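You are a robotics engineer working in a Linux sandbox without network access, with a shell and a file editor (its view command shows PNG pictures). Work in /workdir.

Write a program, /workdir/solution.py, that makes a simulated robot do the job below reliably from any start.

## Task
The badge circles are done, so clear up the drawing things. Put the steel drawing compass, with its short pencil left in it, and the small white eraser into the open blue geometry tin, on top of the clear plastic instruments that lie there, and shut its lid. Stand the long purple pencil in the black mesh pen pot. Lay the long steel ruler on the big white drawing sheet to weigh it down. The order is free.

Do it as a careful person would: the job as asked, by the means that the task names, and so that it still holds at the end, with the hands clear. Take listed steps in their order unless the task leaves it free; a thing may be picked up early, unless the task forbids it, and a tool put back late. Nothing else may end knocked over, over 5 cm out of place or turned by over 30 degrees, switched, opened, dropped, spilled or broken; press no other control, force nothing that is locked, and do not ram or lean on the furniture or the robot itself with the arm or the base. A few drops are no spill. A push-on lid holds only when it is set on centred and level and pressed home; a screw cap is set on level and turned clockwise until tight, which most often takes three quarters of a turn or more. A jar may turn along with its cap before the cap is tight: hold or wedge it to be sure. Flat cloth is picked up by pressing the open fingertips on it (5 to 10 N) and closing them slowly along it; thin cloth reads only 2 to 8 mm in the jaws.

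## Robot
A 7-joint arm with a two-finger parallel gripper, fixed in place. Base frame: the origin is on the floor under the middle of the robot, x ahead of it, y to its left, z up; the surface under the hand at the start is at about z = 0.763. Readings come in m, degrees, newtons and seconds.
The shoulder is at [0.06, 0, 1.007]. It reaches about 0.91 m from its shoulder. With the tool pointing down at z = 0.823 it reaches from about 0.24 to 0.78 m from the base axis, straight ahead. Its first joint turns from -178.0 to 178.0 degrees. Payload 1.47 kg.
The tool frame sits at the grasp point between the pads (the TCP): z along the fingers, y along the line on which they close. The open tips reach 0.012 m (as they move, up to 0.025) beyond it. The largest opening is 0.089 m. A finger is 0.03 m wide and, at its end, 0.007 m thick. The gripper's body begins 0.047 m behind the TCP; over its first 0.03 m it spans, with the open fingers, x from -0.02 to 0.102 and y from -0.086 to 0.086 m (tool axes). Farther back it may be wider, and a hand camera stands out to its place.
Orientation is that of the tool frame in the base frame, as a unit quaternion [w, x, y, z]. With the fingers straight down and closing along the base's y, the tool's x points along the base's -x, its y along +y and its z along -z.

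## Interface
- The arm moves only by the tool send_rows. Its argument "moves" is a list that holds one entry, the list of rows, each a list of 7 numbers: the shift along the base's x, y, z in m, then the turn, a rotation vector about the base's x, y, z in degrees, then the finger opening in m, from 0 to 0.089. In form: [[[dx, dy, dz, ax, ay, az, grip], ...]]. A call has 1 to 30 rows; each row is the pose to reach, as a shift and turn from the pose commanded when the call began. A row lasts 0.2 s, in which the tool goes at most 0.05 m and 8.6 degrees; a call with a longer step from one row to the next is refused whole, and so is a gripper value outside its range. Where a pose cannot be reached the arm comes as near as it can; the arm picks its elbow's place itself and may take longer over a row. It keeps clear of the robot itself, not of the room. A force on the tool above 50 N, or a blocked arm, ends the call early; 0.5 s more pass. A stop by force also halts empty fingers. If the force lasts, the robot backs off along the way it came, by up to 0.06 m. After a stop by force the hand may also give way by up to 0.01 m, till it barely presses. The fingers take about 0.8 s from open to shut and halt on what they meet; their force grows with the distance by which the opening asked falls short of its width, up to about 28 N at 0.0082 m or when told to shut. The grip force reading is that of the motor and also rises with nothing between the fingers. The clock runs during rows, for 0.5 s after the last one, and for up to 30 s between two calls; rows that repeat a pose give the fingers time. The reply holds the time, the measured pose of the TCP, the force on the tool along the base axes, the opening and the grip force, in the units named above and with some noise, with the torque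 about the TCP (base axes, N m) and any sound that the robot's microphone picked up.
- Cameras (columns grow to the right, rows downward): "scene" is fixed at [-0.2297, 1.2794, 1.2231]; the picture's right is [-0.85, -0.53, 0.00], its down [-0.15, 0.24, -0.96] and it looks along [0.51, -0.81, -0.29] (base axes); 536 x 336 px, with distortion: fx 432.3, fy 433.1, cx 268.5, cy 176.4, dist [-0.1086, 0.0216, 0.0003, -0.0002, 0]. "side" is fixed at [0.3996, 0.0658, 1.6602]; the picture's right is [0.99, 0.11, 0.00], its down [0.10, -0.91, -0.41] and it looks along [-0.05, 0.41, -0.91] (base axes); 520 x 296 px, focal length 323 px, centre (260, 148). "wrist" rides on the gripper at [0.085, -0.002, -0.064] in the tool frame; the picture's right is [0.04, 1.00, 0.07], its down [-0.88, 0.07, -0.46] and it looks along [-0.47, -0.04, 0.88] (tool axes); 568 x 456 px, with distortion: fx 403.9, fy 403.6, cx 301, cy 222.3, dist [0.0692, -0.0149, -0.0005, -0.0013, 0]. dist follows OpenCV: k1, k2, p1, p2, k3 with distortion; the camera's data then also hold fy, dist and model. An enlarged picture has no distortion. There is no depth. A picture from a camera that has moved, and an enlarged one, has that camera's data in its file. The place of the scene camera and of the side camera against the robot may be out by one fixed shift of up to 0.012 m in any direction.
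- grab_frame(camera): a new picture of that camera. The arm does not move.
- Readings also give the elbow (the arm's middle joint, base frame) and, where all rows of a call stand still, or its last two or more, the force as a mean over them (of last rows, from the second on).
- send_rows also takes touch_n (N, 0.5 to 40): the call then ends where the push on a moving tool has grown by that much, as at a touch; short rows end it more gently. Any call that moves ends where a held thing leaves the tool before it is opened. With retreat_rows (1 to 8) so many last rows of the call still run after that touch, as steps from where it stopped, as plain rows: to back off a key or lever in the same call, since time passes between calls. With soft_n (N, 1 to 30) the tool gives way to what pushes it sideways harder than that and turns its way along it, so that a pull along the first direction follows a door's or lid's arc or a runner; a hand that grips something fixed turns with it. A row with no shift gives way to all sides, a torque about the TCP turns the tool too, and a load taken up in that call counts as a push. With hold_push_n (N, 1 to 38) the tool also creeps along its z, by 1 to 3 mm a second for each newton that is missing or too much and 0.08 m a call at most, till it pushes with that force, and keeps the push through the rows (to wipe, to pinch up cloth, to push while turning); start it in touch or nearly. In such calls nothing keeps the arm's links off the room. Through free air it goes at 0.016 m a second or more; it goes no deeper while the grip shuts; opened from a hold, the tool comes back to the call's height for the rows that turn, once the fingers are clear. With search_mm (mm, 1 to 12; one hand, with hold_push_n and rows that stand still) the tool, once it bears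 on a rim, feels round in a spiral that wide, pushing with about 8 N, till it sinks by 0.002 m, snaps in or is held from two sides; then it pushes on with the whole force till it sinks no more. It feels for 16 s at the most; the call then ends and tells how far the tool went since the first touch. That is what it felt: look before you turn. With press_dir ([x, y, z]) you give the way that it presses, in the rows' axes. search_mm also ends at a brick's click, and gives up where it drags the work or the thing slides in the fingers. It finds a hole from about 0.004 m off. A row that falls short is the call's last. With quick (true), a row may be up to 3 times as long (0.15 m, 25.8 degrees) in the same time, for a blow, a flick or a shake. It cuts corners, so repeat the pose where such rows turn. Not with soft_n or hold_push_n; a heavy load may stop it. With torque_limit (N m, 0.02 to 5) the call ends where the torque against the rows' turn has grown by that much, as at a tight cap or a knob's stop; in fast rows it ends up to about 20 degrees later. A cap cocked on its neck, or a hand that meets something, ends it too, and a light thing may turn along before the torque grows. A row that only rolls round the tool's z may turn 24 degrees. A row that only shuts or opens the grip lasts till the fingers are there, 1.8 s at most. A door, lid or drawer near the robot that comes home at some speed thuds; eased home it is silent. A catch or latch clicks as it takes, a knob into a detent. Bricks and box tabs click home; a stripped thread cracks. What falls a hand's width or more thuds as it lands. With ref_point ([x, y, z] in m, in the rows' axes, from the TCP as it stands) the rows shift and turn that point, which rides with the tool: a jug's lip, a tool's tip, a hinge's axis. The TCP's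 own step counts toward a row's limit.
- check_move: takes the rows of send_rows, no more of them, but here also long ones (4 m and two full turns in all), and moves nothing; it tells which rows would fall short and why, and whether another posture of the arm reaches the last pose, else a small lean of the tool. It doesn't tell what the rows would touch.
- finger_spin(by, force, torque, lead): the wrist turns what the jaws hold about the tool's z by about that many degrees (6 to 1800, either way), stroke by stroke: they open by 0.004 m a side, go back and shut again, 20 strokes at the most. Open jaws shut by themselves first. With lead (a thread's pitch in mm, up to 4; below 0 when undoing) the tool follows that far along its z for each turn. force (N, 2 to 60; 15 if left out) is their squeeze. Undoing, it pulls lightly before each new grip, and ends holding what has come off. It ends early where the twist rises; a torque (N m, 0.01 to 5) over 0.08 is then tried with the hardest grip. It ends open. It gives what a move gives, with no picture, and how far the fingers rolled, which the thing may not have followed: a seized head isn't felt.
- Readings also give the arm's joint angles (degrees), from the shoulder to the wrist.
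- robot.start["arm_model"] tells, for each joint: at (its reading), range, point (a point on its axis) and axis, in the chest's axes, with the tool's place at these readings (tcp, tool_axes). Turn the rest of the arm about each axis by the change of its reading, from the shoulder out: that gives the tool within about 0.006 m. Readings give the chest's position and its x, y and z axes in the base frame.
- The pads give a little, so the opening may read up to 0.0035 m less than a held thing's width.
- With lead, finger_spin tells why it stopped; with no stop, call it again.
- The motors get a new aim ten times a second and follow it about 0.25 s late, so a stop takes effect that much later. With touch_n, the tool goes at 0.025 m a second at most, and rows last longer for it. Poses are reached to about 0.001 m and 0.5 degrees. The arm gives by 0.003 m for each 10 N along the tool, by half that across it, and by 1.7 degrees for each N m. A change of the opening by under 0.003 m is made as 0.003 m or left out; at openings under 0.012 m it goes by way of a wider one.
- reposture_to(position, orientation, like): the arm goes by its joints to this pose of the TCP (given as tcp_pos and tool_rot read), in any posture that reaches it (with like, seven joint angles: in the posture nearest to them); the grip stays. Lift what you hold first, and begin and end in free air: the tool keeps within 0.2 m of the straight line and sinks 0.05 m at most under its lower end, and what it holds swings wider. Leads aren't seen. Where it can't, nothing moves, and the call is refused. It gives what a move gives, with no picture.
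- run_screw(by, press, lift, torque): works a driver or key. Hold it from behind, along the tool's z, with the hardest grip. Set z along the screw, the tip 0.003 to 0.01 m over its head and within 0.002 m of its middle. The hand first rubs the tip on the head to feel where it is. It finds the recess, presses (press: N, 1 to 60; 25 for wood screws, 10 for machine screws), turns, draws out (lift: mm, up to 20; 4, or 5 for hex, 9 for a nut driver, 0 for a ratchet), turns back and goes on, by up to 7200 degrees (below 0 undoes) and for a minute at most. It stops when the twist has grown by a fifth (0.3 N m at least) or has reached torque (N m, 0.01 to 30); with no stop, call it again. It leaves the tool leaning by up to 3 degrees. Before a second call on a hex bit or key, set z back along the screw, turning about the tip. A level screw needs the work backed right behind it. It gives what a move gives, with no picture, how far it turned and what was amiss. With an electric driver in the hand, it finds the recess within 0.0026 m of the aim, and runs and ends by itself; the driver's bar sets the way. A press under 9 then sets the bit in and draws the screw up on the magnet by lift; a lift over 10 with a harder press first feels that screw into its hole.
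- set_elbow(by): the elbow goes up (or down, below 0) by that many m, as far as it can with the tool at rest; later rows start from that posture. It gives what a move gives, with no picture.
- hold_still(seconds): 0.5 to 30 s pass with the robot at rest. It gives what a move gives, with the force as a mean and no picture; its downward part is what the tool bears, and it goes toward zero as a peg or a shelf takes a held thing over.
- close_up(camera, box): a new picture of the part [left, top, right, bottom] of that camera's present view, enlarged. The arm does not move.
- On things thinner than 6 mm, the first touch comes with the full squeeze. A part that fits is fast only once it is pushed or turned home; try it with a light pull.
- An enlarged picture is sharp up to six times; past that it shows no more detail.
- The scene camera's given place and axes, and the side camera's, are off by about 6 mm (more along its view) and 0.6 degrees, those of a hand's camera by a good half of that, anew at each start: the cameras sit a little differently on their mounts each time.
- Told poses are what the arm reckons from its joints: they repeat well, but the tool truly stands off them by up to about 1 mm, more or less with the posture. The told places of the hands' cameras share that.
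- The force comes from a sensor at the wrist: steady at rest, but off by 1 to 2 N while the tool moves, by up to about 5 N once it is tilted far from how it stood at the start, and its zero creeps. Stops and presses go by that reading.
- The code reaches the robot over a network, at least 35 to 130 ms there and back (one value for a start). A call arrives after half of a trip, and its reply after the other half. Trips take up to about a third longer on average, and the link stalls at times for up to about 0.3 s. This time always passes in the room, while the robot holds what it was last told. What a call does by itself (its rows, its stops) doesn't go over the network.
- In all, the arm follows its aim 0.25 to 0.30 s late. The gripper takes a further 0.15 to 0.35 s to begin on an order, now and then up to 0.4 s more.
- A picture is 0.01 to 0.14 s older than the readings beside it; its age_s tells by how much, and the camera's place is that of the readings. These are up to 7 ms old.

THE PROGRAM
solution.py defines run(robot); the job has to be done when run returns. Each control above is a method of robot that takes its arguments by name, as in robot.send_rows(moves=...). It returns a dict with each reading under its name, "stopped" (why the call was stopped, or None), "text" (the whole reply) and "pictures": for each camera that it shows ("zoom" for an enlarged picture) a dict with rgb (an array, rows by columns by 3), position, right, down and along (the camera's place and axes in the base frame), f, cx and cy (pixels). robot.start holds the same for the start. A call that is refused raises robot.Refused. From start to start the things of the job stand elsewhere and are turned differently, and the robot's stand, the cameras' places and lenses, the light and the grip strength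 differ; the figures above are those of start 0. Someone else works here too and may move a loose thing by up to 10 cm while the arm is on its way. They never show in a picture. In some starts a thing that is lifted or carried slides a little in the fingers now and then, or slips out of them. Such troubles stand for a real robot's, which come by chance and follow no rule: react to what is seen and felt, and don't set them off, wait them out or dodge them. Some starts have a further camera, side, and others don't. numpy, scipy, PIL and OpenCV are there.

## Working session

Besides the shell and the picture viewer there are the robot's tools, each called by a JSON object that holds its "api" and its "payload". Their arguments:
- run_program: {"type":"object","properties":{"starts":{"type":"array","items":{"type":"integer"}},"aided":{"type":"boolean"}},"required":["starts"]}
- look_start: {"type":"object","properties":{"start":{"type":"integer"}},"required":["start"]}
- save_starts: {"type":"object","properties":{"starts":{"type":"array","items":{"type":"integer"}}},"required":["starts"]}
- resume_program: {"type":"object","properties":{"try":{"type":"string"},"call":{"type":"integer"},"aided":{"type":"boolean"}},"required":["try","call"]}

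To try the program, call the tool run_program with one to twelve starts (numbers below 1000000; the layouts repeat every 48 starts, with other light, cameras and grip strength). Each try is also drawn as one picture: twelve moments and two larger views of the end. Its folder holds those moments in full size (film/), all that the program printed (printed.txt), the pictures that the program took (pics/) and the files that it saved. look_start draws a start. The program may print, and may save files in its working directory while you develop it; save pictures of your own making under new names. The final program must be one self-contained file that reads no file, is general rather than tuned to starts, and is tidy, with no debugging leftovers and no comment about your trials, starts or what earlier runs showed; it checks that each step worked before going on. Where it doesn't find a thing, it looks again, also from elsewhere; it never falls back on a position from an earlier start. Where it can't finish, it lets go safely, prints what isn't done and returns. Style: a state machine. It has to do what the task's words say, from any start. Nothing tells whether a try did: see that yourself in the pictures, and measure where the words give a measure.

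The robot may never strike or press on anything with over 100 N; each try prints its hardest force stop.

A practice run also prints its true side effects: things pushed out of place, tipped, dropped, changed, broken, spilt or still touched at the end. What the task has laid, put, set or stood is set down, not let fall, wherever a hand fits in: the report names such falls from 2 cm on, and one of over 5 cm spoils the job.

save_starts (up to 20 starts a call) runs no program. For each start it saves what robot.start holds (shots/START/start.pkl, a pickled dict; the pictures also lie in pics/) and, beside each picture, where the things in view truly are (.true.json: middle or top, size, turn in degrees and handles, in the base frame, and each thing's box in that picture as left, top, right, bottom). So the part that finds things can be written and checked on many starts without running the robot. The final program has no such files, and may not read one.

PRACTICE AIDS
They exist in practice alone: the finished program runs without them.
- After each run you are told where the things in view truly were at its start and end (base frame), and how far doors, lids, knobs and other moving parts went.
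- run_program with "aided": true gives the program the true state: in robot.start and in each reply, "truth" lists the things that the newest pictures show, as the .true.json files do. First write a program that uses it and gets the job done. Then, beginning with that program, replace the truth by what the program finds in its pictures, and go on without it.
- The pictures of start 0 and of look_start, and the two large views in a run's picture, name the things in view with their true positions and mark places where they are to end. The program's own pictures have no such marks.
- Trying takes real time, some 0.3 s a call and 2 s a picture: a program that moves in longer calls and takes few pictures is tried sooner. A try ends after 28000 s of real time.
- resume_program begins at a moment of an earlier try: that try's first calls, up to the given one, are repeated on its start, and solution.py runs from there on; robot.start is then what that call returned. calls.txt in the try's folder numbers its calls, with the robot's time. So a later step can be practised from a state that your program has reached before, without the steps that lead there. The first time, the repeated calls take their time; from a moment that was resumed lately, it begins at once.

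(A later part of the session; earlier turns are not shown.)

```bash
cd /workdir && cat src/a_base.py src/b_vision.py
```

```text
"""Clears up the drawing things on the desk.

The compass and the eraser go into the geometry tin and its lid is shut, the
long pencil is stood in the pen pot, and the steel ruler is laid on the sheet.
Things are found with the wrist camera, heights by touch.
Lengths are in metres and angles in degrees, in the base frame.
"""
import heapq
from collections import Counter, namedtuple
from contextlib import suppress
from itertools import combinations, islice, product

import cv2
import numpy as np
from scipy.ndimage import distance_transform_edt, map_coordinates, maximum_filter1d
from scipy.optimize import minimize
from scipy.spatial.transform import Rotation

UP = np.array([0.0, 0.0, 1.0])
SHOULDER = np.array([0.06, 0.0, 0.0])   # foot of the arm's first axis
ROUGH_DESK_Z = 0.763                    # only until the desk has been measured
CAMERA = (0.085, 0.0, -0.064)           # about where it sits in the tool frame
FINGER_HALF_WIDTH = 0.015
WIDE_OPEN = 0.089
EMPTY = 0.0004                          # shut fingers read less than this

TIN_LENGTH, TIN_WIDTH, TIN_HEIGHT = 0.190, 0.088, 0.022
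POT_RADIUS, POT_HEIGHT = 0.040, 0.098
RULER_LENGTH, RULER_WIDTH = 0.318, 0.026
SHEET_LENGTH, SHEET_WIDTH = 0.297, 0.210
PENCIL_LENGTH = 0.165


# ------------------------------------------------------------------ geometry

def unit(v):
    return np.asarray(v, float) / np.linalg.norm(v)


def flat(v):
    return np.array([v[0], v[1], 0.0])


def at_height(p, z):
    return np.array([p[0], p[1], z])


def cos(angle):
    return np.cos(np.radians(angle))


def sin(angle):
    return np.sin(np.radians(angle))


def heading(angle):
    return np.array([cos(angle), sin(angle), 0.0])


def bearing(v):
    return float(np.degrees(np.arctan2(v[1], v[0])))


def azimuth(p):
    return bearing(p - SHOULDER)


def distance(a, b):
    """Distance in the plane of the desk."""
    return float(np.hypot(a[0] - b[0], a[1] - b[1]))


def wrap(angle):
    return (angle + 180.0) % 360.0 - 180.0


def turn(axis, angle):
    return cv2.Rodrigues(unit(axis) * np.radians(angle))[0]


def tool(yaw, pitch=0.0):
    """Fingers down and the camera towards yaw; pitch swings the tips that way."""
    x = heading(yaw)
    return np.column_stack([x, np.cross(x, UP), -UP]) @ turn([0, 1, 0], pitch)


def tip_reach(opening):
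    """How far the fingertips reach past the TCP; their links swing on an arc."""
    return np.sqrt(0.055 ** 2 - (opening / 2 - 0.009) ** 2) - 0.030


def lattice(xs, ys, zs):
    return np.array(list(product(xs, ys, zs)), float)


class Place:
    """Where a thing lies on the desk and, if it was seen, how well its shape fitted."""

    def __init__(self, at, yaw, shape=None, score=0.0, seen=1.0):
        self.at, self.yaw = np.asarray(at, float), yaw
        self.shape, self.score, self.seen = shape, score, seen
        self.along, self.across = heading(yaw), heading(yaw + 90)
        self.axes = np.array([self.along, self.across, UP])

    def world(self, points):
        return self.at + np.asarray(points, float) @ self.axes

    def local(self, points):
        return (np.asarray(points, float) - self.at) @ self.axes.T

    def body(self):
        """Points just inside the thing's outline."""
        layer = self.shape.layers[0]
        return self.world(layer.points[layer.weights > 0])


class Pose(namedtuple("Pose", "tcp axes")):
    """A pose of the tool; the columns of axes are its x, y and z."""

    def world(self, points):
        return self.tcp + np.asarray(points, float) @ self.axes.T

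    def local(self, points):
        return (np.asarray(points, float) - self.tcp) @ self.axes

    def shifted(self, shift):
        return Pose(self.tcp + shift, self.axes)

    def raised(self, height):
        return self.shifted(UP * height)

    def turned(self, centre, axis, angle):
        rotation = turn(axis, angle)
        return Pose(centre + rotation @ (self.tcp - centre), rotation @ self.axes)

    def carried(self, start, goal):
        """The pose that goes along with a thing from one place to another."""
        return self.turned(start.at, UP, goal.yaw - start.yaw).shifted(goal.at - start.at)


def pose_with(tool_point, point, axes):
    """The pose with these axes that puts a point of the tool at a point of the room."""
    return Pose(point - axes @ np.asarray(tool_point, float), axes)


class Setback(Exception):
    """A step did not go as it should."""


class Moved(Setback):
    """A thing is no longer where it was seen."""


# -------------------------------------------------------------------- vision

def ramp(value, low, high):
    return np.clip((value - low) / (high - low), 0.0, 1.0).astype(np.float32)


def blur(image, sigma):
    return cv2.GaussianBlur(image, (0, 0), sigma)


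class Optics:
    """What has been measured of the wrist camera and of the desk under it."""

    def __init__(self):
        self.shift = np.zeros(3)    # error of the camera's place, in its own axes
        self.twist = np.zeros(3)    # error of its axes, as a rotation vector
        self.white = np.ones(3, np.float32)
        self.desk_z = ROUGH_DESK_Z


class View:
    """A picture of the wrist camera, with its geometry and its colour cues."""

    def __init__(self, picture, optics, pose, opening):
        self.rgb, self.optics = picture["rgb"], optics
        self.told_place = np.array(picture["position"], float)
        self.told_axes = np.array([picture[k] for k in ("right", "down", "along")], float)
        self.focal = np.array([picture["f"], picture.get("fy", picture["f"])])
        self.centre = np.array([picture["cx"], picture["cy"]])
        self.dist = np.array(picture.get("dist", np.zeros(5)), float)
        self.valid = np.ones(self.rgb.shape[:2], np.float32)
        self.valid[:4] = 0
        self._cues = None
        gap, tip = opening / 2, tip_reach(opening)
        pad = lattice((-0.018, 0.018), (gap - 0.004, gap + 0.016), (tip - 0.04, tip + 0.004))
        link = lattice((-0.02, 0.02), (gap - 0.004, gap + 0.045), (tip - 0.06, tip - 0.028))
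        for part, side in product((pad, link), (-1, 1)):
            self.valid[self.silhouette(pose.world(part * [1, side, 1]))] = 0

    def camera(self):
        axes = cv2.Rodrigues(self.optics.twist)[0] @ self.told_axes
        return self.told_place + self.optics.shift @ self.told_axes, axes

    def project(self, points):
        place, axes = self.camera()
        local = (points - place) @ axes.T
        xy = np.clip(local[..., :2] / np.maximum(local[..., 2:], 1e-3), -1.1, 1.1)
        x, y = xy[..., 0], xy[..., 1]
        k1, k2, p1, p2, k3 = self.dist
        r2 = x * x + y * y
        gain = 1 + r2 * (k1 + r2 * (k2 + r2 * k3))
        bent = np.stack([x * gain + 2 * p1 * x * y + p2 * (r2 + 2 * x * x),
                         y * gain + 2 * p2 * x * y + p1 * (r2 + 2 * y * y)], axis=-1)
        return bent * self.focal + self.centre

    def on_desk(self, pixels):
        """The points of the desk's plane that these pixels show."""
        place, axes = self.camera()
        bent = ((pixels - self.centre) / self.focal).reshape(-1, 1, 2)
        xy = cv2.undistortPoints(bent, np.eye(3), self.dist).reshape(-1, 2)
        rays = np.column_stack([xy, np.ones(len(xy))]) @ axes
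        return place + rays * (self.optics.desk_z - place[2]) / rays[:, 2:]

    def silhouette(self, points):
        mask = np.zeros(self.valid.shape, np.uint8)
        hull = cv2.convexHull(np.round(self.project(points) * 8).astype(np.int32))
        return cv2.fillConvexPoly(mask, hull, 1, shift=3) > 0

    def plan(self, image, grid):
        """The image redrawn on a grid of points."""
        return cv2.remap(image, self.project(grid).astype(np.float32), None, cv2.INTER_LINEAR)

    def cue(self, name):
        """Two channels: +1 where the cue holds, -1 where not, 0 where unseen; and what is seen."""
        if self._cues is None:
            self._cues = {key: np.dstack([blur(2 * value - 1, 0.8) * self.valid, self.valid])
                          for key, value in self._colour_cues().items()}
        return self._cues[name]

    def mark_changes(self, tin, earlier, tin_then):
        """Within the shiny tin, only what is new since an earlier view counts as a thing."""
        pixels = np.indices(self.valid.shape)[::-1].reshape(2, -1).T
        then = tin_then.world(tin.local(self.on_desk(pixels))).reshape(self.rgb.shape)
        new, old = (np.log(blur(rgb.astype(np.float32), 0.8) + 15)
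                    for rgb in (self.rgb, earlier.plan(earlier.rgb, then)))
        within = self.silhouette(tin.world(lattice((-1, 1), (-1, 1), (0, 1))
                                           * [TIN_LENGTH / 2, TIN_WIDTH / 2, TIN_HEIGHT]))
        shading = cv2.medianBlur(np.clip(128 + 100 * (new - old), 0, 255).astype(np.uint8), 51)
        new -= (shading - 127.5) / 100
        lighter, darker = new - cv2.dilate(old, None), cv2.erode(old, None) - new
        change = np.maximum(ramp(lighter, 0.01, 0.09), ramp(darker, 0.18, 0.35)).max(axis=2)
        change = cv2.morphologyEx(change, cv2.MORPH_CLOSE, np.ones((3, 3), np.uint8))
        for name in ("thing", "bright"):
            self.cue(name)[within, 0] = ((2 * change - 1) * self.valid)[within]

    def _colour_cues(self):
        pixels_per_m = self.focal[0] / max(self.told_place[2] - self.optics.desk_z, 0.15)
        rgb = blur(self.rgb.astype(np.float32), 0.7)
        burnt = ramp(rgb.min(axis=2, keepdims=True), 225, 250)
        red, green, blue = np.moveaxis(rgb / (self.optics.white * (1 - burnt) + burnt), 2, 0)
        light = (red + green + blue) / 3 + 6
        redness = (red - (green + blue) / 2) / light

        # Glare pales the wood, so redness counts against that of the wood nearby.
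        span = np.ones((int(0.045 * pixels_per_m) | 1,) * 2, np.uint8)
        usual = np.clip(cv2.morphologyEx(blur(redness, 2), cv2.MORPH_CLOSE, span), 0.22, 0.6)
        not_wood = ramp(redness / usual, 0.8, 0.3)
        wood = (1 - not_wood) * self.valid + 1e-4
        wood_red = blur(red * wood, 25) / blur(wood, 25)

        # On broad grey ground, such as paper or tin, a thing shows by its shade.
        broad = cv2.morphologyEx(cv2.medianBlur(not_wood, 5), cv2.MORPH_OPEN, span)
        ground = cv2.medianBlur(self.rgb, int(0.08 * pixels_per_m) | 1)
        odd = ramp(np.abs(np.log((rgb + 6) / (ground + 6.0))).max(axis=2), 0.05, 0.15)
        purple = ramp(np.minimum(blue - green - 0.12 * light, 3 * (red - green)) / light,
                      0.04, 0.2)
        return {"not_wood": not_wood,
                "thing": not_wood * np.maximum.reduce([ramp(broad, 0.7, 0.4), odd, purple]),
                "red": ramp(redness, 0.1, 0.7),
                "bright": ramp(green / wood_red, 0.6, 0.9),
                "blue": ramp(np.minimum(blue - red, 2.5 * (green - red)) / light, 0.2, 0.45),
                "purple": purple}


def desk_grid(middle, half, step):
    offsets = np.arange(-half, half + step / 2, step)
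    x, y = np.meshgrid(offsets, offsets)
    return middle + np.stack([x, y, np.zeros_like(x)], axis=-1)


def mosaic(views, cue, grid):
    """A cue on a grid of points, averaged over the views, and which of the points are seen."""
    total, count = np.moveaxis(sum(view.plan(view.cue(cue), grid) for view in views), 2, 0)
    return total / np.maximum(count, 1), np.minimum(count, 1)


def match_grain(first, second):
    """Pairs of pixels at which two views show the same spot of the desk's grain."""
    step, half, reach = 0.001, 24, 46
    middle = at_height((first.told_place + second.told_place) / 2, first.optics.desk_z)
    grid = desk_grid(middle, 0.32, step)
    plans, usable = [], np.zeros(grid.shape[:2], bool)
    usable[reach:-reach, reach:-reach] = True
    for view in (first, second):
        grey = view.plan(np.log(view.rgb.astype(np.float32).mean(axis=2) + 10), grid)
        plans.append(np.clip(blur(grey, 1.2) - blur(grey, 4), -0.06, 0.06))
        nearby = cv2.blur(view.plan(view.cue("not_wood"), grid), (2 * half + 11,) * 2)
        usable &= (nearby[..., 0] < -0.8) & (nearby[..., 1] > 0.999)
    here, there = [], []
    for row, col in np.argwhere(usable[::half, ::half]) * half:
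        patch = plans[0][row - half:row + half + 1, col - half:col + half + 1]
        window = plans[1][row - reach:row + reach + 1, col - reach:col + reach + 1]
        likeness = cv2.matchTemplate(window, patch, cv2.TM_CCOEFF_NORMED)
        peak = np.maximum(likeness - 0.8 * likeness.max(), 0)
        if likeness.max() > 0.5 and np.count_nonzero(peak) < 25:
            dy, dx = (np.indices(peak.shape) * peak).sum(axis=(1, 2)) / peak.sum() - reach + half
            here.append(grid[row, col])
            there.append(grid[row, col] + [dx * step, dy * step, 0])
    return (first.project(np.reshape(here, (-1, 3))),
            second.project(np.reshape(there, (-1, 3))))


def calibrate(optics, views, height_doubt):
    """Corrects the camera's mount and the desk's height so that the views agree.

    Returns the number of spots on which they then agree."""
    pairs = [(i, j, *match_grain(views[i], views[j]))
             for i, j in combinations(range(len(views)), 2)]
    pairs = [pair for pair in pairs if len(pair[2])]
    if not pairs:
        return 0
    rough_z, noise = optics.desk_z, 0.0005
    doubt = np.array([0.003] * 3 + [0.006] * 3 + [height_doubt] + [0.0003] * 2 * len(views))

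    def gaps(x):
        error = x * doubt
        optics.shift, optics.twist, optics.desk_z = error[:3], error[3:6], rough_z + error[6]
        arm = error[7:].reshape(-1, 2)
        return np.concatenate([(views[i].on_desk(here) - views[j].on_desk(there))[:, :2]
                               + arm[i] - arm[j] for i, j, here, there in pairs]) / noise

    x, nudges = np.zeros(len(doubt)), np.eye(len(doubt))
    for tolerance in (16, 8, 4, 2, 1, 1):
        gap = gaps(x)
        slopes = np.array([(gaps(x + 0.1 * nudge) - gap).ravel() / 0.1 for nudge in nudges])
        weighted = slopes / np.repeat(1 + (gap ** 2).sum(axis=1) / tolerance ** 2, 2)
        x -= np.linalg.solve(weighted @ slopes.T + nudges, weighted @ gap.ravel() + x)
    return np.count_nonzero(np.linalg.norm(gaps(x), axis=1) < 2)


Layer = namedtuple("Layer", "cue points weights")
Shape = namedtuple("Shape", "layers period")    # period: the turn after which it looks the same


def slab(length, width):
    """Signed distance from a rectangle."""
    return lambda x, y: np.maximum(np.abs(x) - length / 2, np.abs(y) - width / 2)


def rods(*parts):
    """Signed distance from round-ended rods, each (x0, y0, x1, y1, radius) in mm."""
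    def gap(x, y):
        gaps = []
        for x0, y0, x1, y1, radius in np.array(parts) / 1000:
            dx, dy = x1 - x0, y1 - y0
            t = np.clip(((x - x0) * dx + (y - y0) * dy) / (dx * dx + dy * dy + 1e-12), 0, 1)
            gaps.append(np.hypot(x - x0 - t * dx, y - y0 - t * dy) - radius)
        return np.min(gaps, axis=0)
    return gap


def outline(cue, gap, height, band=0.004, inside=1.0, outside=-1.0, where=None):
    """Points on both sides of an outline, weighted by what the cue should be there."""
    grid = desk_grid(UP * height, 0.18, 0.0007).reshape(-1, 3)
    if where:
        grid = grid[where(grid[:, 0], grid[:, 1])]
    gaps = gap(grid[:, 0], grid[:, 1])
    points, weights = [], []
    for weight, chosen in ((inside, (gaps < 0) & (gaps > -band)),
                           (outside, (gaps > 0.0007) & (gaps < band + 0.0007))):
        if weight:
            some = np.random.default_rng(0).permutation(grid[chosen])[:900]
            points.append(some)
            weights.append(np.full(len(some), weight / len(some)))
    return Layer(cue, np.concatenate(points), np.concatenate(weights))


def compass_shape(side):
    """The compass from its pivot, points towards +x and its short pencil on that side of y."""
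    gap = rods((-21, 0, -8, 0, 2.5), (-1, 0, 1, 0, 8), (0, 0, 80, -16.5, 1.9),
               (0, 0, 70, 14.3, 2.1), (22, 24.3, 76, 20.4, 3.8), (69, 29, 75, 29, 3))
    return Shape([outline("thing", lambda x, y: gap(x, side * y), 0.006)], 360)


def pot_rim(x, y):
    return np.abs(np.hypot(x, y) - POT_RADIUS + 0.0015) - 0.0018


def pot_floor(x, y):
    return np.hypot(x, y) - POT_RADIUS + 0.001


COMPASSES = [compass_shape(-1), compass_shape(1)]
ERASER = Shape([outline("thing", slab(0.040, 0.020), 0.009, band=0.006),
                outline("thing", slab(0.040, 0.020), 0.009, 0.006, 0.5, -0.5,
                        lambda x, y: np.abs(y) < 0.004),
                outline("bright", slab(0.040, 0.020), 0.009, 0.006, 0.6, -0.6)], 180)
PENCIL = Shape([outline("purple", slab(PENCIL_LENGTH - 0.016, 0.0075), 0.004)], 180)
RULER = Shape([outline("thing", slab(RULER_LENGTH, RULER_WIDTH), 0.001),
               outline("thing", slab(RULER_LENGTH, RULER_WIDTH), 0.001, 0.006, 0.15, -0.15,
                       lambda x, y: np.abs(y) < 0.006)], 180)
SHEET = Shape([outline("not_wood", slab(SHEET_LENGTH, SHEET_WIDTH), 0.0, 0.008),
               outline("bright", slab(SHEET_LENGTH, SHEET_WIDTH), 0.0, 0.1, 0.5, 0)], 180)
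POT = Shape([outline("not_wood", pot_rim, POT_HEIGHT, 0.003,
                     where=lambda x, y: np.hypot(x, y) > POT_RADIUS - 0.003),
             outline("not_wood", pot_floor, 0.006, 0.006, 0.7, -0.7),
             outline("not_wood", pot_floor, 0.006, 0.04, 0.4, 0),
             outline("bright", pot_floor, 0.006, 0.04, -0.4, 0)], 0)
# The tin's hinge runs along its +y side.
TIN = Shape([outline("not_wood", slab(TIN_LENGTH, TIN_WIDTH), TIN_HEIGHT,
                     where=lambda x, y: y < 0.03),
             outline("blue", slab(TIN_LENGTH, TIN_WIDTH), TIN_HEIGHT, 0.03, -0.3, 0,
                     lambda x, y: y < 0.02),
             outline("blue", lambda x, y: slab(TIN_LENGTH, 0.006)(x, y - 0.049), 0.05,
                     inside=0.3, outside=0)], 360)
SHUT_TIN = Shape([outline("blue", slab(TIN_LENGTH + 0.003, TIN_WIDTH + 0.003),
                          TIN_HEIGHT + 0.002)], 180)


def fit(views, guess):
    """The best place for a shape close to a guess."""
    layers = guess.shape.layers
    whole = sum(np.abs(layer.weights).sum() for layer in layers)

    def moved(x):
        place = Place(guess.at + flat(x) * 0.003, guess.yaw + 2 * x[2], guess.shape, seen=0.0)
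        for layer in layers:
            cue, seen = mosaic(views, layer.cue, place.world(layer.points[None]))
            place.score += cue[0] @ layer.weights / whole
            place.seen += seen[0] @ np.abs(layer.weights) / whole
        return place

    options = {"initial_simplex": np.vstack([np.zeros(3), np.eye(3)]), "xatol": 0.04, "fatol": 1e-3}
    return moved(minimize(lambda x: -moved(x).score, np.zeros(3), method="Nelder-Mead",
                          options=options).x)


def search(views, shape, middle, radius, avoid=()):
    """The best place for a shape within a radius of a point, at any turn."""
    size = max(np.hypot(*layer.points[:, :2].T).max() for layer in shape.layers)
    step = 0.002 if size < 0.1 else 0.003
    half = int(size / step) + 2
    grid = desk_grid(middle, radius + size, step)
    plans = [mosaic(views, layer.cue, grid + UP * layer.points[0, 2])[0] for layer in shape.layers]
    allowed = np.linalg.norm(grid - middle, axis=-1) <= radius
    for point in avoid:
        allowed &= np.linalg.norm(grid - point, axis=-1) > 0.1
    guesses = []
    for yaw in np.arange(0, max(shape.period, 1), min(10, np.degrees(2.2 * step / size))):
        score = np.zeros(allowed.shape, np.float32)
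        for layer, plan in zip(shape.layers, plans):
            cells = np.round(Place(np.zeros(3), yaw).world(layer.points) / step).astype(int) + half
            kernel = np.zeros((2 * half + 1,) * 2, np.float32)
            np.add.at(kernel, (cells[:, 1], cells[:, 0]), layer.weights)
            score += cv2.filter2D(plan, -1, kernel, borderType=cv2.BORDER_CONSTANT)
        _, top, _, (col, row) = cv2.minMaxLoc(score, allowed.astype(np.uint8))
        guesses.append(Place(grid[row, col], yaw, shape, top))
    guesses.sort(key=lambda place: -place.score)
    return best_of(fit(views, guess) for guess in guesses[:3])


def best_of(places):
    return max(places, key=lambda place: place.score)


def lid_point(tin, angle, out, proud=0.0, along=0.0):
    """A point of the lid at an opening angle: out from the hinge and proud of its outside."""
    return tin.world([along, TIN_WIDTH / 2 + 0.001 - out * cos(angle) + proud * sin(angle),
                      TIN_HEIGHT + out * sin(angle) + proud * cos(angle)])


def lid_angle(view, tin):
    """The opening angle at which the lid best covers what is blue."""
    def cover(angle):
        corners = lattice((0, TIN_WIDTH + 0.003), (-0.007, 0.002),
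                              (-TIN_LENGTH / 2, TIN_LENGTH / 2))
        return blue[view.silhouette(np.array([lid_point(tin, angle, *c) for c in corners]))].sum()

    blue = cv2.morphologyEx(view.cue("blue")[..., 0], cv2.MORPH_CLOSE, np.ones((9, 9), np.uint8))
    return max(range(0, 121), key=cover)


def rim_hides_pencil(view, pot):
    """Whether the pot's rim, seen from the side, passes in front of the pencil."""
    offsets, heights = np.arange(-0.02, 0.02, 0.0005), POT_HEIGHT + np.arange(-0.009, 0.004, 0.001)
    wall = Place(pot.at, bearing(view.told_place - pot.at))
    rim = wall.world(lattice([POT_RADIUS], offsets, heights)).reshape(len(offsets), -1, 3)
    return view.plan(view.cue("purple"), rim)[..., 0].max(axis=0).min() < -0.5


def paper_colour(views):
    """The colour cast of the camera, as the brightest broad white patch shows it."""
    pixels = np.concatenate([view.rgb for view in views])
    whiteness = cv2.erode(cv2.blur(pixels, (5, 5)).min(axis=2), np.ones((61, 61), np.uint8))
    colour = np.median(pixels[whiteness >= 0.85 * whiteness.max()], axis=0)
    return (colour / colour.mean()).astype(np.float32)


def desk_edge(views, desk_z):
    """The desk's near edge, as a place on it whose x axis points into the desk."""
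    step = 0.001
    depths, offsets = np.arange(0.1, 0.55, step), np.arange(-0.4, 0.4, 0.008)
    cells = lattice(depths, offsets, [0]).reshape(len(depths), -1, 3)

    def sharpest_step(yaw):
        cue, seen = mosaic(views, "red", Place(UP * desk_z, yaw).world(cells))
        red = (cue + seen).sum(axis=1) / (2 * np.maximum(seen.sum(axis=1), 10))
        # No wood may show in a broad band on the robot's side of the edge.
        band = np.lib.stride_tricks.sliding_window_view(red, 70)
        rise = band[:, 64:].mean(axis=1) - band[:, :63].max(axis=1)
        halfway = (band[rise.argmax(), 64:].mean() + band[rise.argmax(), :55].mean()) / 2
        depth = depths[rise.argmax() + np.argmax(band[rise.argmax()] > halfway)]
        return Place(UP * desk_z + heading(yaw) * depth, yaw, score=rise.max())

    ahead = bearing(sum(view.told_place for view in views))
    rough = best_of(map(sharpest_step, ahead + np.arange(-45, 46, 1.5)))
    return best_of(map(sharpest_step, rough.yaw + np.arange(-1.2, 1.3, 0.2)))


class Room:
    """A map of the desk that tells how far a point is from anything but bare wood."""

    STEP = 0.003

    def __init__(self, views, edge, ruler=None):
        """A ruler, if given, is left out of the map, as is the air before the edge."""
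        self.grid = desk_grid(edge.at, 0.75, self.STEP)
        taken = np.all([mosaic([view], "not_wood", self.grid)[0] >= 0 for view in views], axis=0)
        taken &= edge.local(self.grid)[..., 0] > 0.005
        if ruler:
            x, y, _ = np.moveaxis(ruler.local(self.grid), 2, 0)
            taken &= slab(RULER_LENGTH, RULER_WIDTH)(x, y) > 0.005
        self.gaps = distance_transform_edt(~taken) * self.STEP

    def around(self, points):
        cells = (points - self.grid[0, 0])[..., 1::-1] / self.STEP
        return map_coordinates(self.gaps, np.moveaxis(cells, -1, 0), order=1)
```

```bash
cd /workdir && cat src/c_arm.py src/d_desk.py
```

```text
# ----------------------------------------------------------------------- arm

def hand_points(opening):
    """Points on the outside of the hand, in the tool frame: tips, links, camera, box and body."""
    gap = opening / 2
    return np.vstack([
        lattice((-0.015, 0.015), (-gap - 0.007, gap + 0.007), [tip_reach(opening)]),
        lattice((-0.02, 0.02), (-gap - 0.046, -gap - 0.02, gap + 0.02, gap + 0.046), [-0.035]),
        lattice((0.06, 0.105), (-0.045, 0, 0.045), (-0.047, -0.09)),
        lattice([-0.055], (-0.04, 0, 0.04), (-0.075, -0.115)),
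        lattice((-0.045, 0.045), (-0.045, 0.045), (-0.16, -0.2, -0.24))])


def swing(start, goal):
    """Poses that lead round the arm's first axis and keep the wrist off its stop."""
    def polar(pose):
        angle = azimuth(pose.tcp)
        attitude = Rotation.from_matrix(turn(UP, -angle) @ pose.axes @ tool(0).T)
        return np.array([angle, distance(pose.tcp, SHOULDER), pose.tcp[2],
                         *attitude.as_euler("XYZ", degrees=True)])

    def pose_of(angle, radius, z, *attitude):
        rotation = Rotation.from_euler("XYZ", attitude, degrees=True).as_matrix()
        return Pose(SHOULDER + heading(angle) * radius + UP * z,
                    turn(UP, angle) @ rotation @ tool(0))

    first, last = polar(start), polar(goal)
    count = max(np.linalg.norm(goal.tcp - start.tcp) / 0.025, np.abs(last - first).max() / 6)
    return [pose_of(*values) for values in np.linspace(first, last, int(count) + 2)]


def between(start, goal):
    """The shift and the turn, as a rotation vector, that lead from one pose to another."""
    spin = Rotation.from_matrix(goal.axes @ start.axes.T).as_rotvec(degrees=True)
    return goal.tcp - start.tcp, spin


class Arm:
    """Moves the tool through poses and keeps the newest readings."""

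    def __init__(self, robot):
        self.robot, self.grip = robot, WIDE_OPEN
        self._note(robot.start)

    def _note(self, reply):
        axes = Rotation.from_quat(np.roll(reply["tool_rot"], -1)).as_matrix()
        self.pose = Pose(np.array(reply["tcp_pos"], float), axes)
        self.opening, self.force = reply["grip_width"], np.array(reply["force"], float)
        self.joints = list(reply["joint angles"])
        self.stopped = reply.get("stopped") or ""
        self.heard_click = "click" in reply.get("text", "")

    def _row(self, pose):
        return [float(value) for value in (*np.concatenate(between(self.pose, pose)), self.grip)]

    def _send(self, poses, step, **stops):
        path = [self.pose]
        for goal in poses:
            start = path[-1]
            shift, spin = between(start, goal)
            count = int(max(np.linalg.norm(shift) / step, np.linalg.norm(spin) / 6.5)) + 1
            path += [Pose(start.tcp + shift * part,
                          Rotation.from_rotvec(spin * part, degrees=True).as_matrix() @ start.axes)
                     for part in np.arange(1, count + 1) / count]
        for first in range(1, len(path), 30):
            if not self.is_at(path[first - 1], 0.008, 2):
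                return
            rows = [self._row(pose) for pose in path[first:first + 30]]
            self._note(self.robot.send_rows(moves=[rows], **stops))
            if self.stopped:
                return

    def is_at(self, pose, slack, angle_slack):
        shift, spin = between(self.pose, pose)
        return np.linalg.norm(shift) < slack and np.linalg.norm(spin) < angle_slack

    def gets_to(self, *poses, step=0.04, **stops):
        """Goes through the poses in straight lines, a step in each row; tells if it arrives."""
        self._send(poses, step, **stops)
        return not self.stopped and self.is_at(poses[-1], 0.008, 4)

    def move(self, *poses, **how):
        if not self.gets_to(*poses, **how):
            raise Setback(f"the arm did not get there: {self.stopped or 'out of reach'}")

    def feel_down(self, depth, force, step=0.001):
        """Lowers the tool slowly until it pushes with that force; tells whether it does."""
        self._send([self.pose.raised(-depth)], step, touch_n=force)
        return "force" in self.stopped

    def rise(self, height, step=0.01):
        self._send([self.pose.raised(height)], step)

        self.grip = opening
        self._send([self.pose], 1)

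    def reaches(self, *poses):
        """Whether the arm can swing to the first pose and go on through the others."""
        route = swing(self.pose, poses[0])[5::8] + list(poses)
        return "would fall short" not in self.robot.check_move(moves=[list(map(self._row, route))])

    def straighten(self):
        """Undoes the twist that the upper arm gathers on its way; the tool keeps its pose."""
        if abs(self.joints[2]) + abs(self.joints[4]) > 20:
            quaternion = np.roll(Rotation.from_matrix(self.pose.axes).as_quat(), 1)
            with suppress(self.robot.Refused):
                self._note(self.robot.reposture_to(
                    position=self.pose.tcp.tolist(), orientation=quaternion.tolist(),
                    like=[azimuth(self.pose.tcp), 0, 0, 100, 0, 60, 0]))

    def picture(self):
        self._send([self.pose] * 2, 1)
        return self.robot.grab_frame(camera="wrist")["pictures"]["wrist"]


# ---------------------------------------------------------------------- desk

# A fit has to reach near_score close to where the thing was last, far_score elsewhere, and
# glimpse_score in the part that the camera sees from close by.
# To measure a thing, the camera looks down from look_height on its point aim.
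Thing = namedtuple("Thing", "shapes near_score far_score glimpse_score look_height aim",
                   defaults=[(0, 0, 0)])
THINGS = {"tin": Thing([TIN, SHUT_TIN], 0.5, 0.55, 0.6, 0.36, (0, -0.045, 0)),
          "pot": Thing([POT], 0.34, 0.38, None, 0.36),
          "compass": Thing(COMPASSES, 0.45, 0.55, 0.35, 0.28, (0.035, 0, 0)),
          "eraser": Thing([ERASER], 0.65, 0.8, 0.35, 0.28),
          "pencil": Thing([PENCIL], 0.5, 0.6, 0.5, 0.30),
          "ruler": Thing([RULER], 0.45, 0.55, 0.35, 0.42),
          "sheet": Thing([SHEET], 0.6, 0.6, 0.7, 0.44)}


class Desk:
    """What is known of the desk and the things on it, and the looking that finds it out."""

    def __init__(self, arm):
        self.arm, self.optics = arm, Optics()
        self.places = {}
        self.missed_at = {}             # places at which things seemed to be gone
        self.lid = 0                    # opening angle of the tin's lid
        self.pencil_stands = False
        self.load = np.empty((0, 3))    # points of what the hand holds, in the tool frame
        self.edge = self.view = None
        self.overview = []

    @property
    def z(self):
        return self.optics.desk_z

    def heights(self, points, margin):
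        """How high things stand within a margin around each of the points."""
        heights = np.zeros(len(points))
        if "tin" in self.places:
            x, y, _ = self.places["tin"].local(points).T
            heights[slab(TIN_LENGTH, TIN_WIDTH)(x, y) < margin] = TIN_HEIGHT
            lean = -TIN_WIDTH * cos(self.lid)
            lid = slab(TIN_LENGTH, abs(lean) + 0.01)(x, y - (TIN_WIDTH + lean) / 2)
            heights[lid < margin] = TIN_HEIGHT + (TIN_WIDTH + 0.01) * sin(self.lid)
        if "pot" in self.places:
            radius, top = (0.07, PENCIL_LENGTH) if self.pencil_stands else (POT_RADIUS, POT_HEIGHT)
            x, y, _ = self.places["pot"].local(points).T
            heights = np.maximum(heights, (np.hypot(x, y) < radius + margin) * (top + 0.005))
        return heights

    def is_clear(self, poses, opening):
        """Whether the hand above its fingers keeps off the tall things in these poses."""
        points = np.vstack([pose.world(hand_points(opening)[4:]) for pose in poses])
        heights = self.heights(points, 0.012)
        return np.all((heights == 0) | (points[:, 2] > self.z + heights))

    def travel(self, goal):
        """Takes the hand and its load to a pose, over whatever stands in the way."""
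        body = np.vstack([hand_points(max(self.arm.opening, self.arm.grip)), self.load])
        route = swing(self.arm.pose, goal)
        lifts = [np.max(self.z + self.heights(points, 0.03) + 0.018 - points[:, 2], initial=0.0)
                 for points in (pose.world(body) for pose in route)]
        self.arm.move(*map(Pose.raised, route, maximum_filter1d(lifts, 3)), goal)

    def look(self):
        self.view = View(self.arm.picture(), self.optics, self.arm.pose, self.arm.opening)
        return self.view

    def look_at(self, point, height, swivel=0.0):
        """Looks down on a point, or obliquely at it where the arm cannot get over it."""
        angle, radius = azimuth(point), distance(point, SHOULDER) - 0.03
        stand = np.clip(radius, 0.40, 0.74)
        axes = tool(angle + swivel, 28 + bearing([height, radius - stand]))
        if not len(self.load):
            self.arm.grip = WIDE_OPEN
        self.travel(pose_with(CAMERA, SHOULDER + heading(angle) * stand + UP * (self.z + height),
                              axes))
        if height > 0.35 and not len(self.load):
            self.arm.straighten()
        return self.look()

    def sweep(self, radius, azimuths):
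        """Takes a new overview from high above."""
        self.overview = [self.look_at(SHOULDER + heading(angle) * radius, 0.55)
                         for angle in azimuths]

    def spot_in_overview(self, name, avoid=()):
        middle = at_height(np.mean([view.told_place for view in self.overview], axis=0), self.z)
        return best_of(search(self.overview, shape, middle, 0.55, avoid)
                       for shape in THINGS[name].shapes)

    def _guesses(self, name):
        """Where to look for a thing, and the score it needs there."""
        thing = THINGS[name]
        if name in self.places:
            yield self.places[name], thing.near_score
        else:
            yield self.spot_in_overview(name), thing.far_score
        for radius, azimuths in ((0.62, (80, 55, 30, 5)), (0.46, (-5, 25, 60, 95))):
            self.sweep(radius, azimuths)
            likeliest = self.spot_in_overview(name)
            yield likeliest, thing.far_score
            yield self.spot_in_overview(name, avoid=[likeliest.at]), thing.far_score

    def locate(self, name):
        """Finds a thing and measures its place from close above."""
        thing = THINGS[name]
        for guess, needed in self._guesses(name):
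            aside = np.zeros(3)
            for side in (1, -1, 1):
                self.look_at(guess.world(thing.aim) + aside, thing.look_height)
                place = self.seek(name, guess.at, 0.13)
                if place.score > 0.7 * needed and distance(place.at, guess.at) > 0.04:
                    guess, aside = place, np.zeros(3)
                elif place.score > needed:
                    self.note(name, place, self.view)
                    return place
                else:
                    aside = heading(azimuth(guess.at) + 90 * side) * 0.06
        raise Setback(f"the {name} is not to be seen")

    def seek(self, name, point, radius):
        """The likeliest place of a thing near a point, in the newest view."""
        return best_of(search([self.view], shape, at_height(point, self.z), radius)
                       for shape in THINGS[name].shapes)

    def note(self, name, place, view):
        self.places[name] = place
        if name == "tin":
            self.lid = 0 if place.shape is SHUT_TIN else lid_angle(view, place)

    def confirm(self, name):
        """Makes sure, from where the hand is, that a thing has not been moved."""
        known = self.places[name]
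        place = fit([self.look()], known)
        along, across, _ = np.abs(known.local(place.at))
        if place.score < THINGS[name].glimpse_score * place.seen or along > 0.015 or across > 0.005:
            self.miss(name)

    def miss(self, name):
        """Reports a thing as moved, unless it seemed so before and was found there again."""
        before, self.missed_at[name] = self.missed_at.get(name), self.places[name]
        if not before or distance(before.at, self.places[name].at) > 0.005:
            raise Moved(f"the {name} is no longer where it was")

    def bare_spot(self):
        """The middle of the widest patch of bare desk within easy reach."""
        room = Room(self.overview, self.edge)
        radius = np.linalg.norm((room.grid - SHOULDER)[..., :2], axis=-1)
        gaps = np.minimum(room.gaps, self.edge.local(room.grid)[..., 0] - 0.04)
        best = np.argmax(gaps * (np.abs(radius - 0.54) < 0.09))
        return at_height(room.grid.reshape(-1, 3)[best], self.z)

    def survey(self):
        """Finds the tall things, the desk's height and edge, and the errors of the camera."""
        self.sweep(0.58, (88, 62, 36, 10))
        self.optics.white = paper_colour(self.overview)
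        self.edge = desk_edge(self.overview, self.z)
        for name in ("tin", "pot"):
            place = self.spot_in_overview(name)
            self.note(name, place, min(self.overview,
                                       key=lambda view: distance(view.told_place, place.at)))
        spot = self.bare_spot()
        low_views = [self.look_at(spot, 0.26, swivel) for swivel in (70, -70)]
        calibrate(self.optics, self.overview + low_views, 0.01)

        self.arm.grip = 0.02
        self.travel(pose_with((0, 0, tip_reach(0.02)), at_height(spot, self.z + 0.025),
                              tool(azimuth(spot))))
        if not self.arm.feel_down(0.045, 3, step=0.0015):
            raise Setback("the fingers did not meet the desk")
        felt_z = self.arm.pose.tcp[2] - tip_reach(self.arm.opening) - 0.0005
        self.arm.rise(0.04)
        if abs(felt_z - self.z) > 0.011:
            raise Setback("the fingers met something other than the desk")
        self.optics.desk_z = felt_z
        calibrate(self.optics, self.overview + low_views, 0.0001)
        self.edge = desk_edge(self.overview, self.z)


# --------------------------------------------------------------------- ruler

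JUT_DEPTH = 0.032       # how far inside the edge the ruler's middle stays when its end juts out
SCOOP_PITCH, SCOOP_OPENING = 32, 0.045


def face_grip(ruler, reach, side, pitch, depth):
    """The pose whose jaws take the ruler by its faces, coming from one side (+1 or -1).

    It grips at reach from the middle, with the ruler's far edge at depth ahead of the TCP."""
    z = -side * ruler.across * cos(pitch) - UP * sin(pitch)
    axes = np.column_stack([-ruler.along, np.cross(ruler.along, z), z])
    return pose_with((0, 0, depth), ruler.world([reach, -side * RULER_WIDTH / 2, 0]), axes)


class Scoop:
    """How the hand takes the ruler by the end that juts over the desk's edge."""

    def __init__(self, edge, ruler, spare=0.0):
        """With spare, the hand's route takes that much more room than it needs."""
        self.ruler = ruler = Place(ruler.at, ruler.yaw + 180 * (ruler.along @ edge.along > 0), RULER)
        slant, square = ruler.across @ edge.along, max(-ruler.along @ edge.along, 0.01)
        to_air = (edge.local(ruler.at)[0] + 0.024 * abs(slant) + 0.007) / square
        self.reach, self.side = max(to_air + FINGER_HALF_WIDTH, 0.075), -1 if slant > 0 else 1
        grip = self.pose(ruler, SCOOP_PITCH, 0.013).raised(0.005)
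        beside = grip.shifted(self.side * ruler.across * (0.045 + spare) - UP * spare / 3)
        self.route = [self.pose(ruler).raised(0.045), beside.raised(0.04), beside, grip]
        self.wrist_room = distance(grip.world([0, 0, -0.25]), SHOULDER) - 0.15 - spare

    def pose(self, ruler, pitch=80, depth=0.028):
        """The pose with the jaws on the ruler's faces and its far edge at depth past the TCP."""
        z = -self.side * ruler.across * cos(pitch) - UP * sin(pitch)
        axes = np.column_stack([-ruler.along, np.cross(ruler.along, z), z])
        far_edge = ruler.world([self.reach, -self.side * RULER_WIDTH / 2, 0])
        return pose_with((0, 0, depth), far_edge, axes)

    def is_possible(self, desk):
        return (self.reach < 0.13 and self.wrist_room > 0
                and desk.is_clear(self.route, SCOOP_OPENING) and desk.arm.reaches(*self.route))


def slides(desk, ruler):
    """Ways to slide the ruler past other things until it juts over the edge, easiest first.

    Yields each way, a list of places, with its effort."""
    cell, twist = 0.01, 15
    room = Room(desk.overview, desk.edge, ruler)
    depths, offsets = JUT_DEPTH + cell * np.arange(45), cell * np.arange(-60, 61)
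    middles = desk.edge.world(lattice(depths, offsets, [0])).reshape(len(depths), -1, 3)
    yaws = desk.edge.yaw + np.arange(0, 180, twist)
    spine = np.linspace(-0.5, 0.5, 31) * (RULER_LENGTH - 0.012)
    gaps = np.array([room.around(middles[..., None, :] + np.outer(spine, heading(yaw))).min(axis=2)
                     for yaw in yaws]) - RULER_WIDTH / 2
    from_arm = np.linalg.norm((middles - SHOULDER)[..., :2], axis=2)
    from_pot = np.linalg.norm((middles - desk.places["pot"].at)[..., :2], axis=2)
    toll = (1 + 10 * ramp(gaps, 0.02, 0.004) + 200 * ramp(gaps, 0.004, -0.012)
            + 50 * ramp(from_pot, 0.14, 0.08) + 200 * (np.abs(from_arm - 0.46) > 0.24))

    def place_of(node):
        return Place(middles[node[1:]], yaws[node[0]], RULER)

    nearest = np.linalg.norm(middles - ruler.at, axis=2).argmin()
    first = (round((ruler.yaw - yaws[0]) / twist) % len(yaws), *divmod(int(nearest), len(offsets)))
    moves = [(0, i, j, np.hypot(i, j)) for i, j in product((-1, 0, 1), repeat=2) if i or j]
    moves += [(-1, 0, 0, 6), (1, 0, 0, 6)]
    queue, came_from = [(0.0, first, first)], {}
    while queue:
        effort, node, before = heapq.heappop(queue)
        if node in came_from:
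            continue
        came_from[node] = before
        if node[1] == 0 and node[2] % 3 == 0 and 0.6 < abs(cos(node[0] * twist)) < 0.9:
            way = [node]
            while way[-1] != first:
                way.append(came_from[way[-1]])
            yield [ruler] + [place_of(step) for step in reversed(way)], effort
        for k, i, j, length in moves:
            after = ((node[0] + k) % len(yaws), node[1] + i, node[2] + j)
            if 0 <= after[1] < len(depths) and 0 <= after[2] < len(offsets):
                heapq.heappush(queue, (effort + length * toll[after], after, node))


def plan_slide(desk, ruler):
    """The best way to a place where the ruler can be taken, even if it ends a little turned."""
    def cost(slide):
        way, effort = slide
        return effort + 500 * max(0.06 - Scoop(desk.edge, way[-1]).wrist_room, 0)

    for way, _ in sorted(islice(slides(desk, ruler), 100), key=cost):
        ends = (Place(way[-1].at, way[-1].yaw + error) for error in (-6, 6))
        if all(Scoop(desk.edge, end, spare=0.015).is_possible(desk) for end in ends):
            return way
    raise Setback("there is no room to slide it over the edge")


def walk(press, way, inward):
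    """Poses of fingers that press on the ruler's middle and lead it along a way.

    A ruler under the fingers turns only about one of its ends, so each turn is made
    half about one end and half about the other."""
    poses = [press]
    for start, goal in zip(way, way[1:]):
        angle = wrap(2 * (goal.yaw - start.yaw)) / 2
        bulge = start.across * np.copysign(0.23 * sin(angle / 2), start.across @ inward)
        halfway = Place((start.at + goal.at) / 2 + bulge, start.yaw + angle / 2)
        poses += [poses[-1].carried(start, step)
                  for step in (halfway, Place(goal.at, start.yaw + angle))]
    return poses
```

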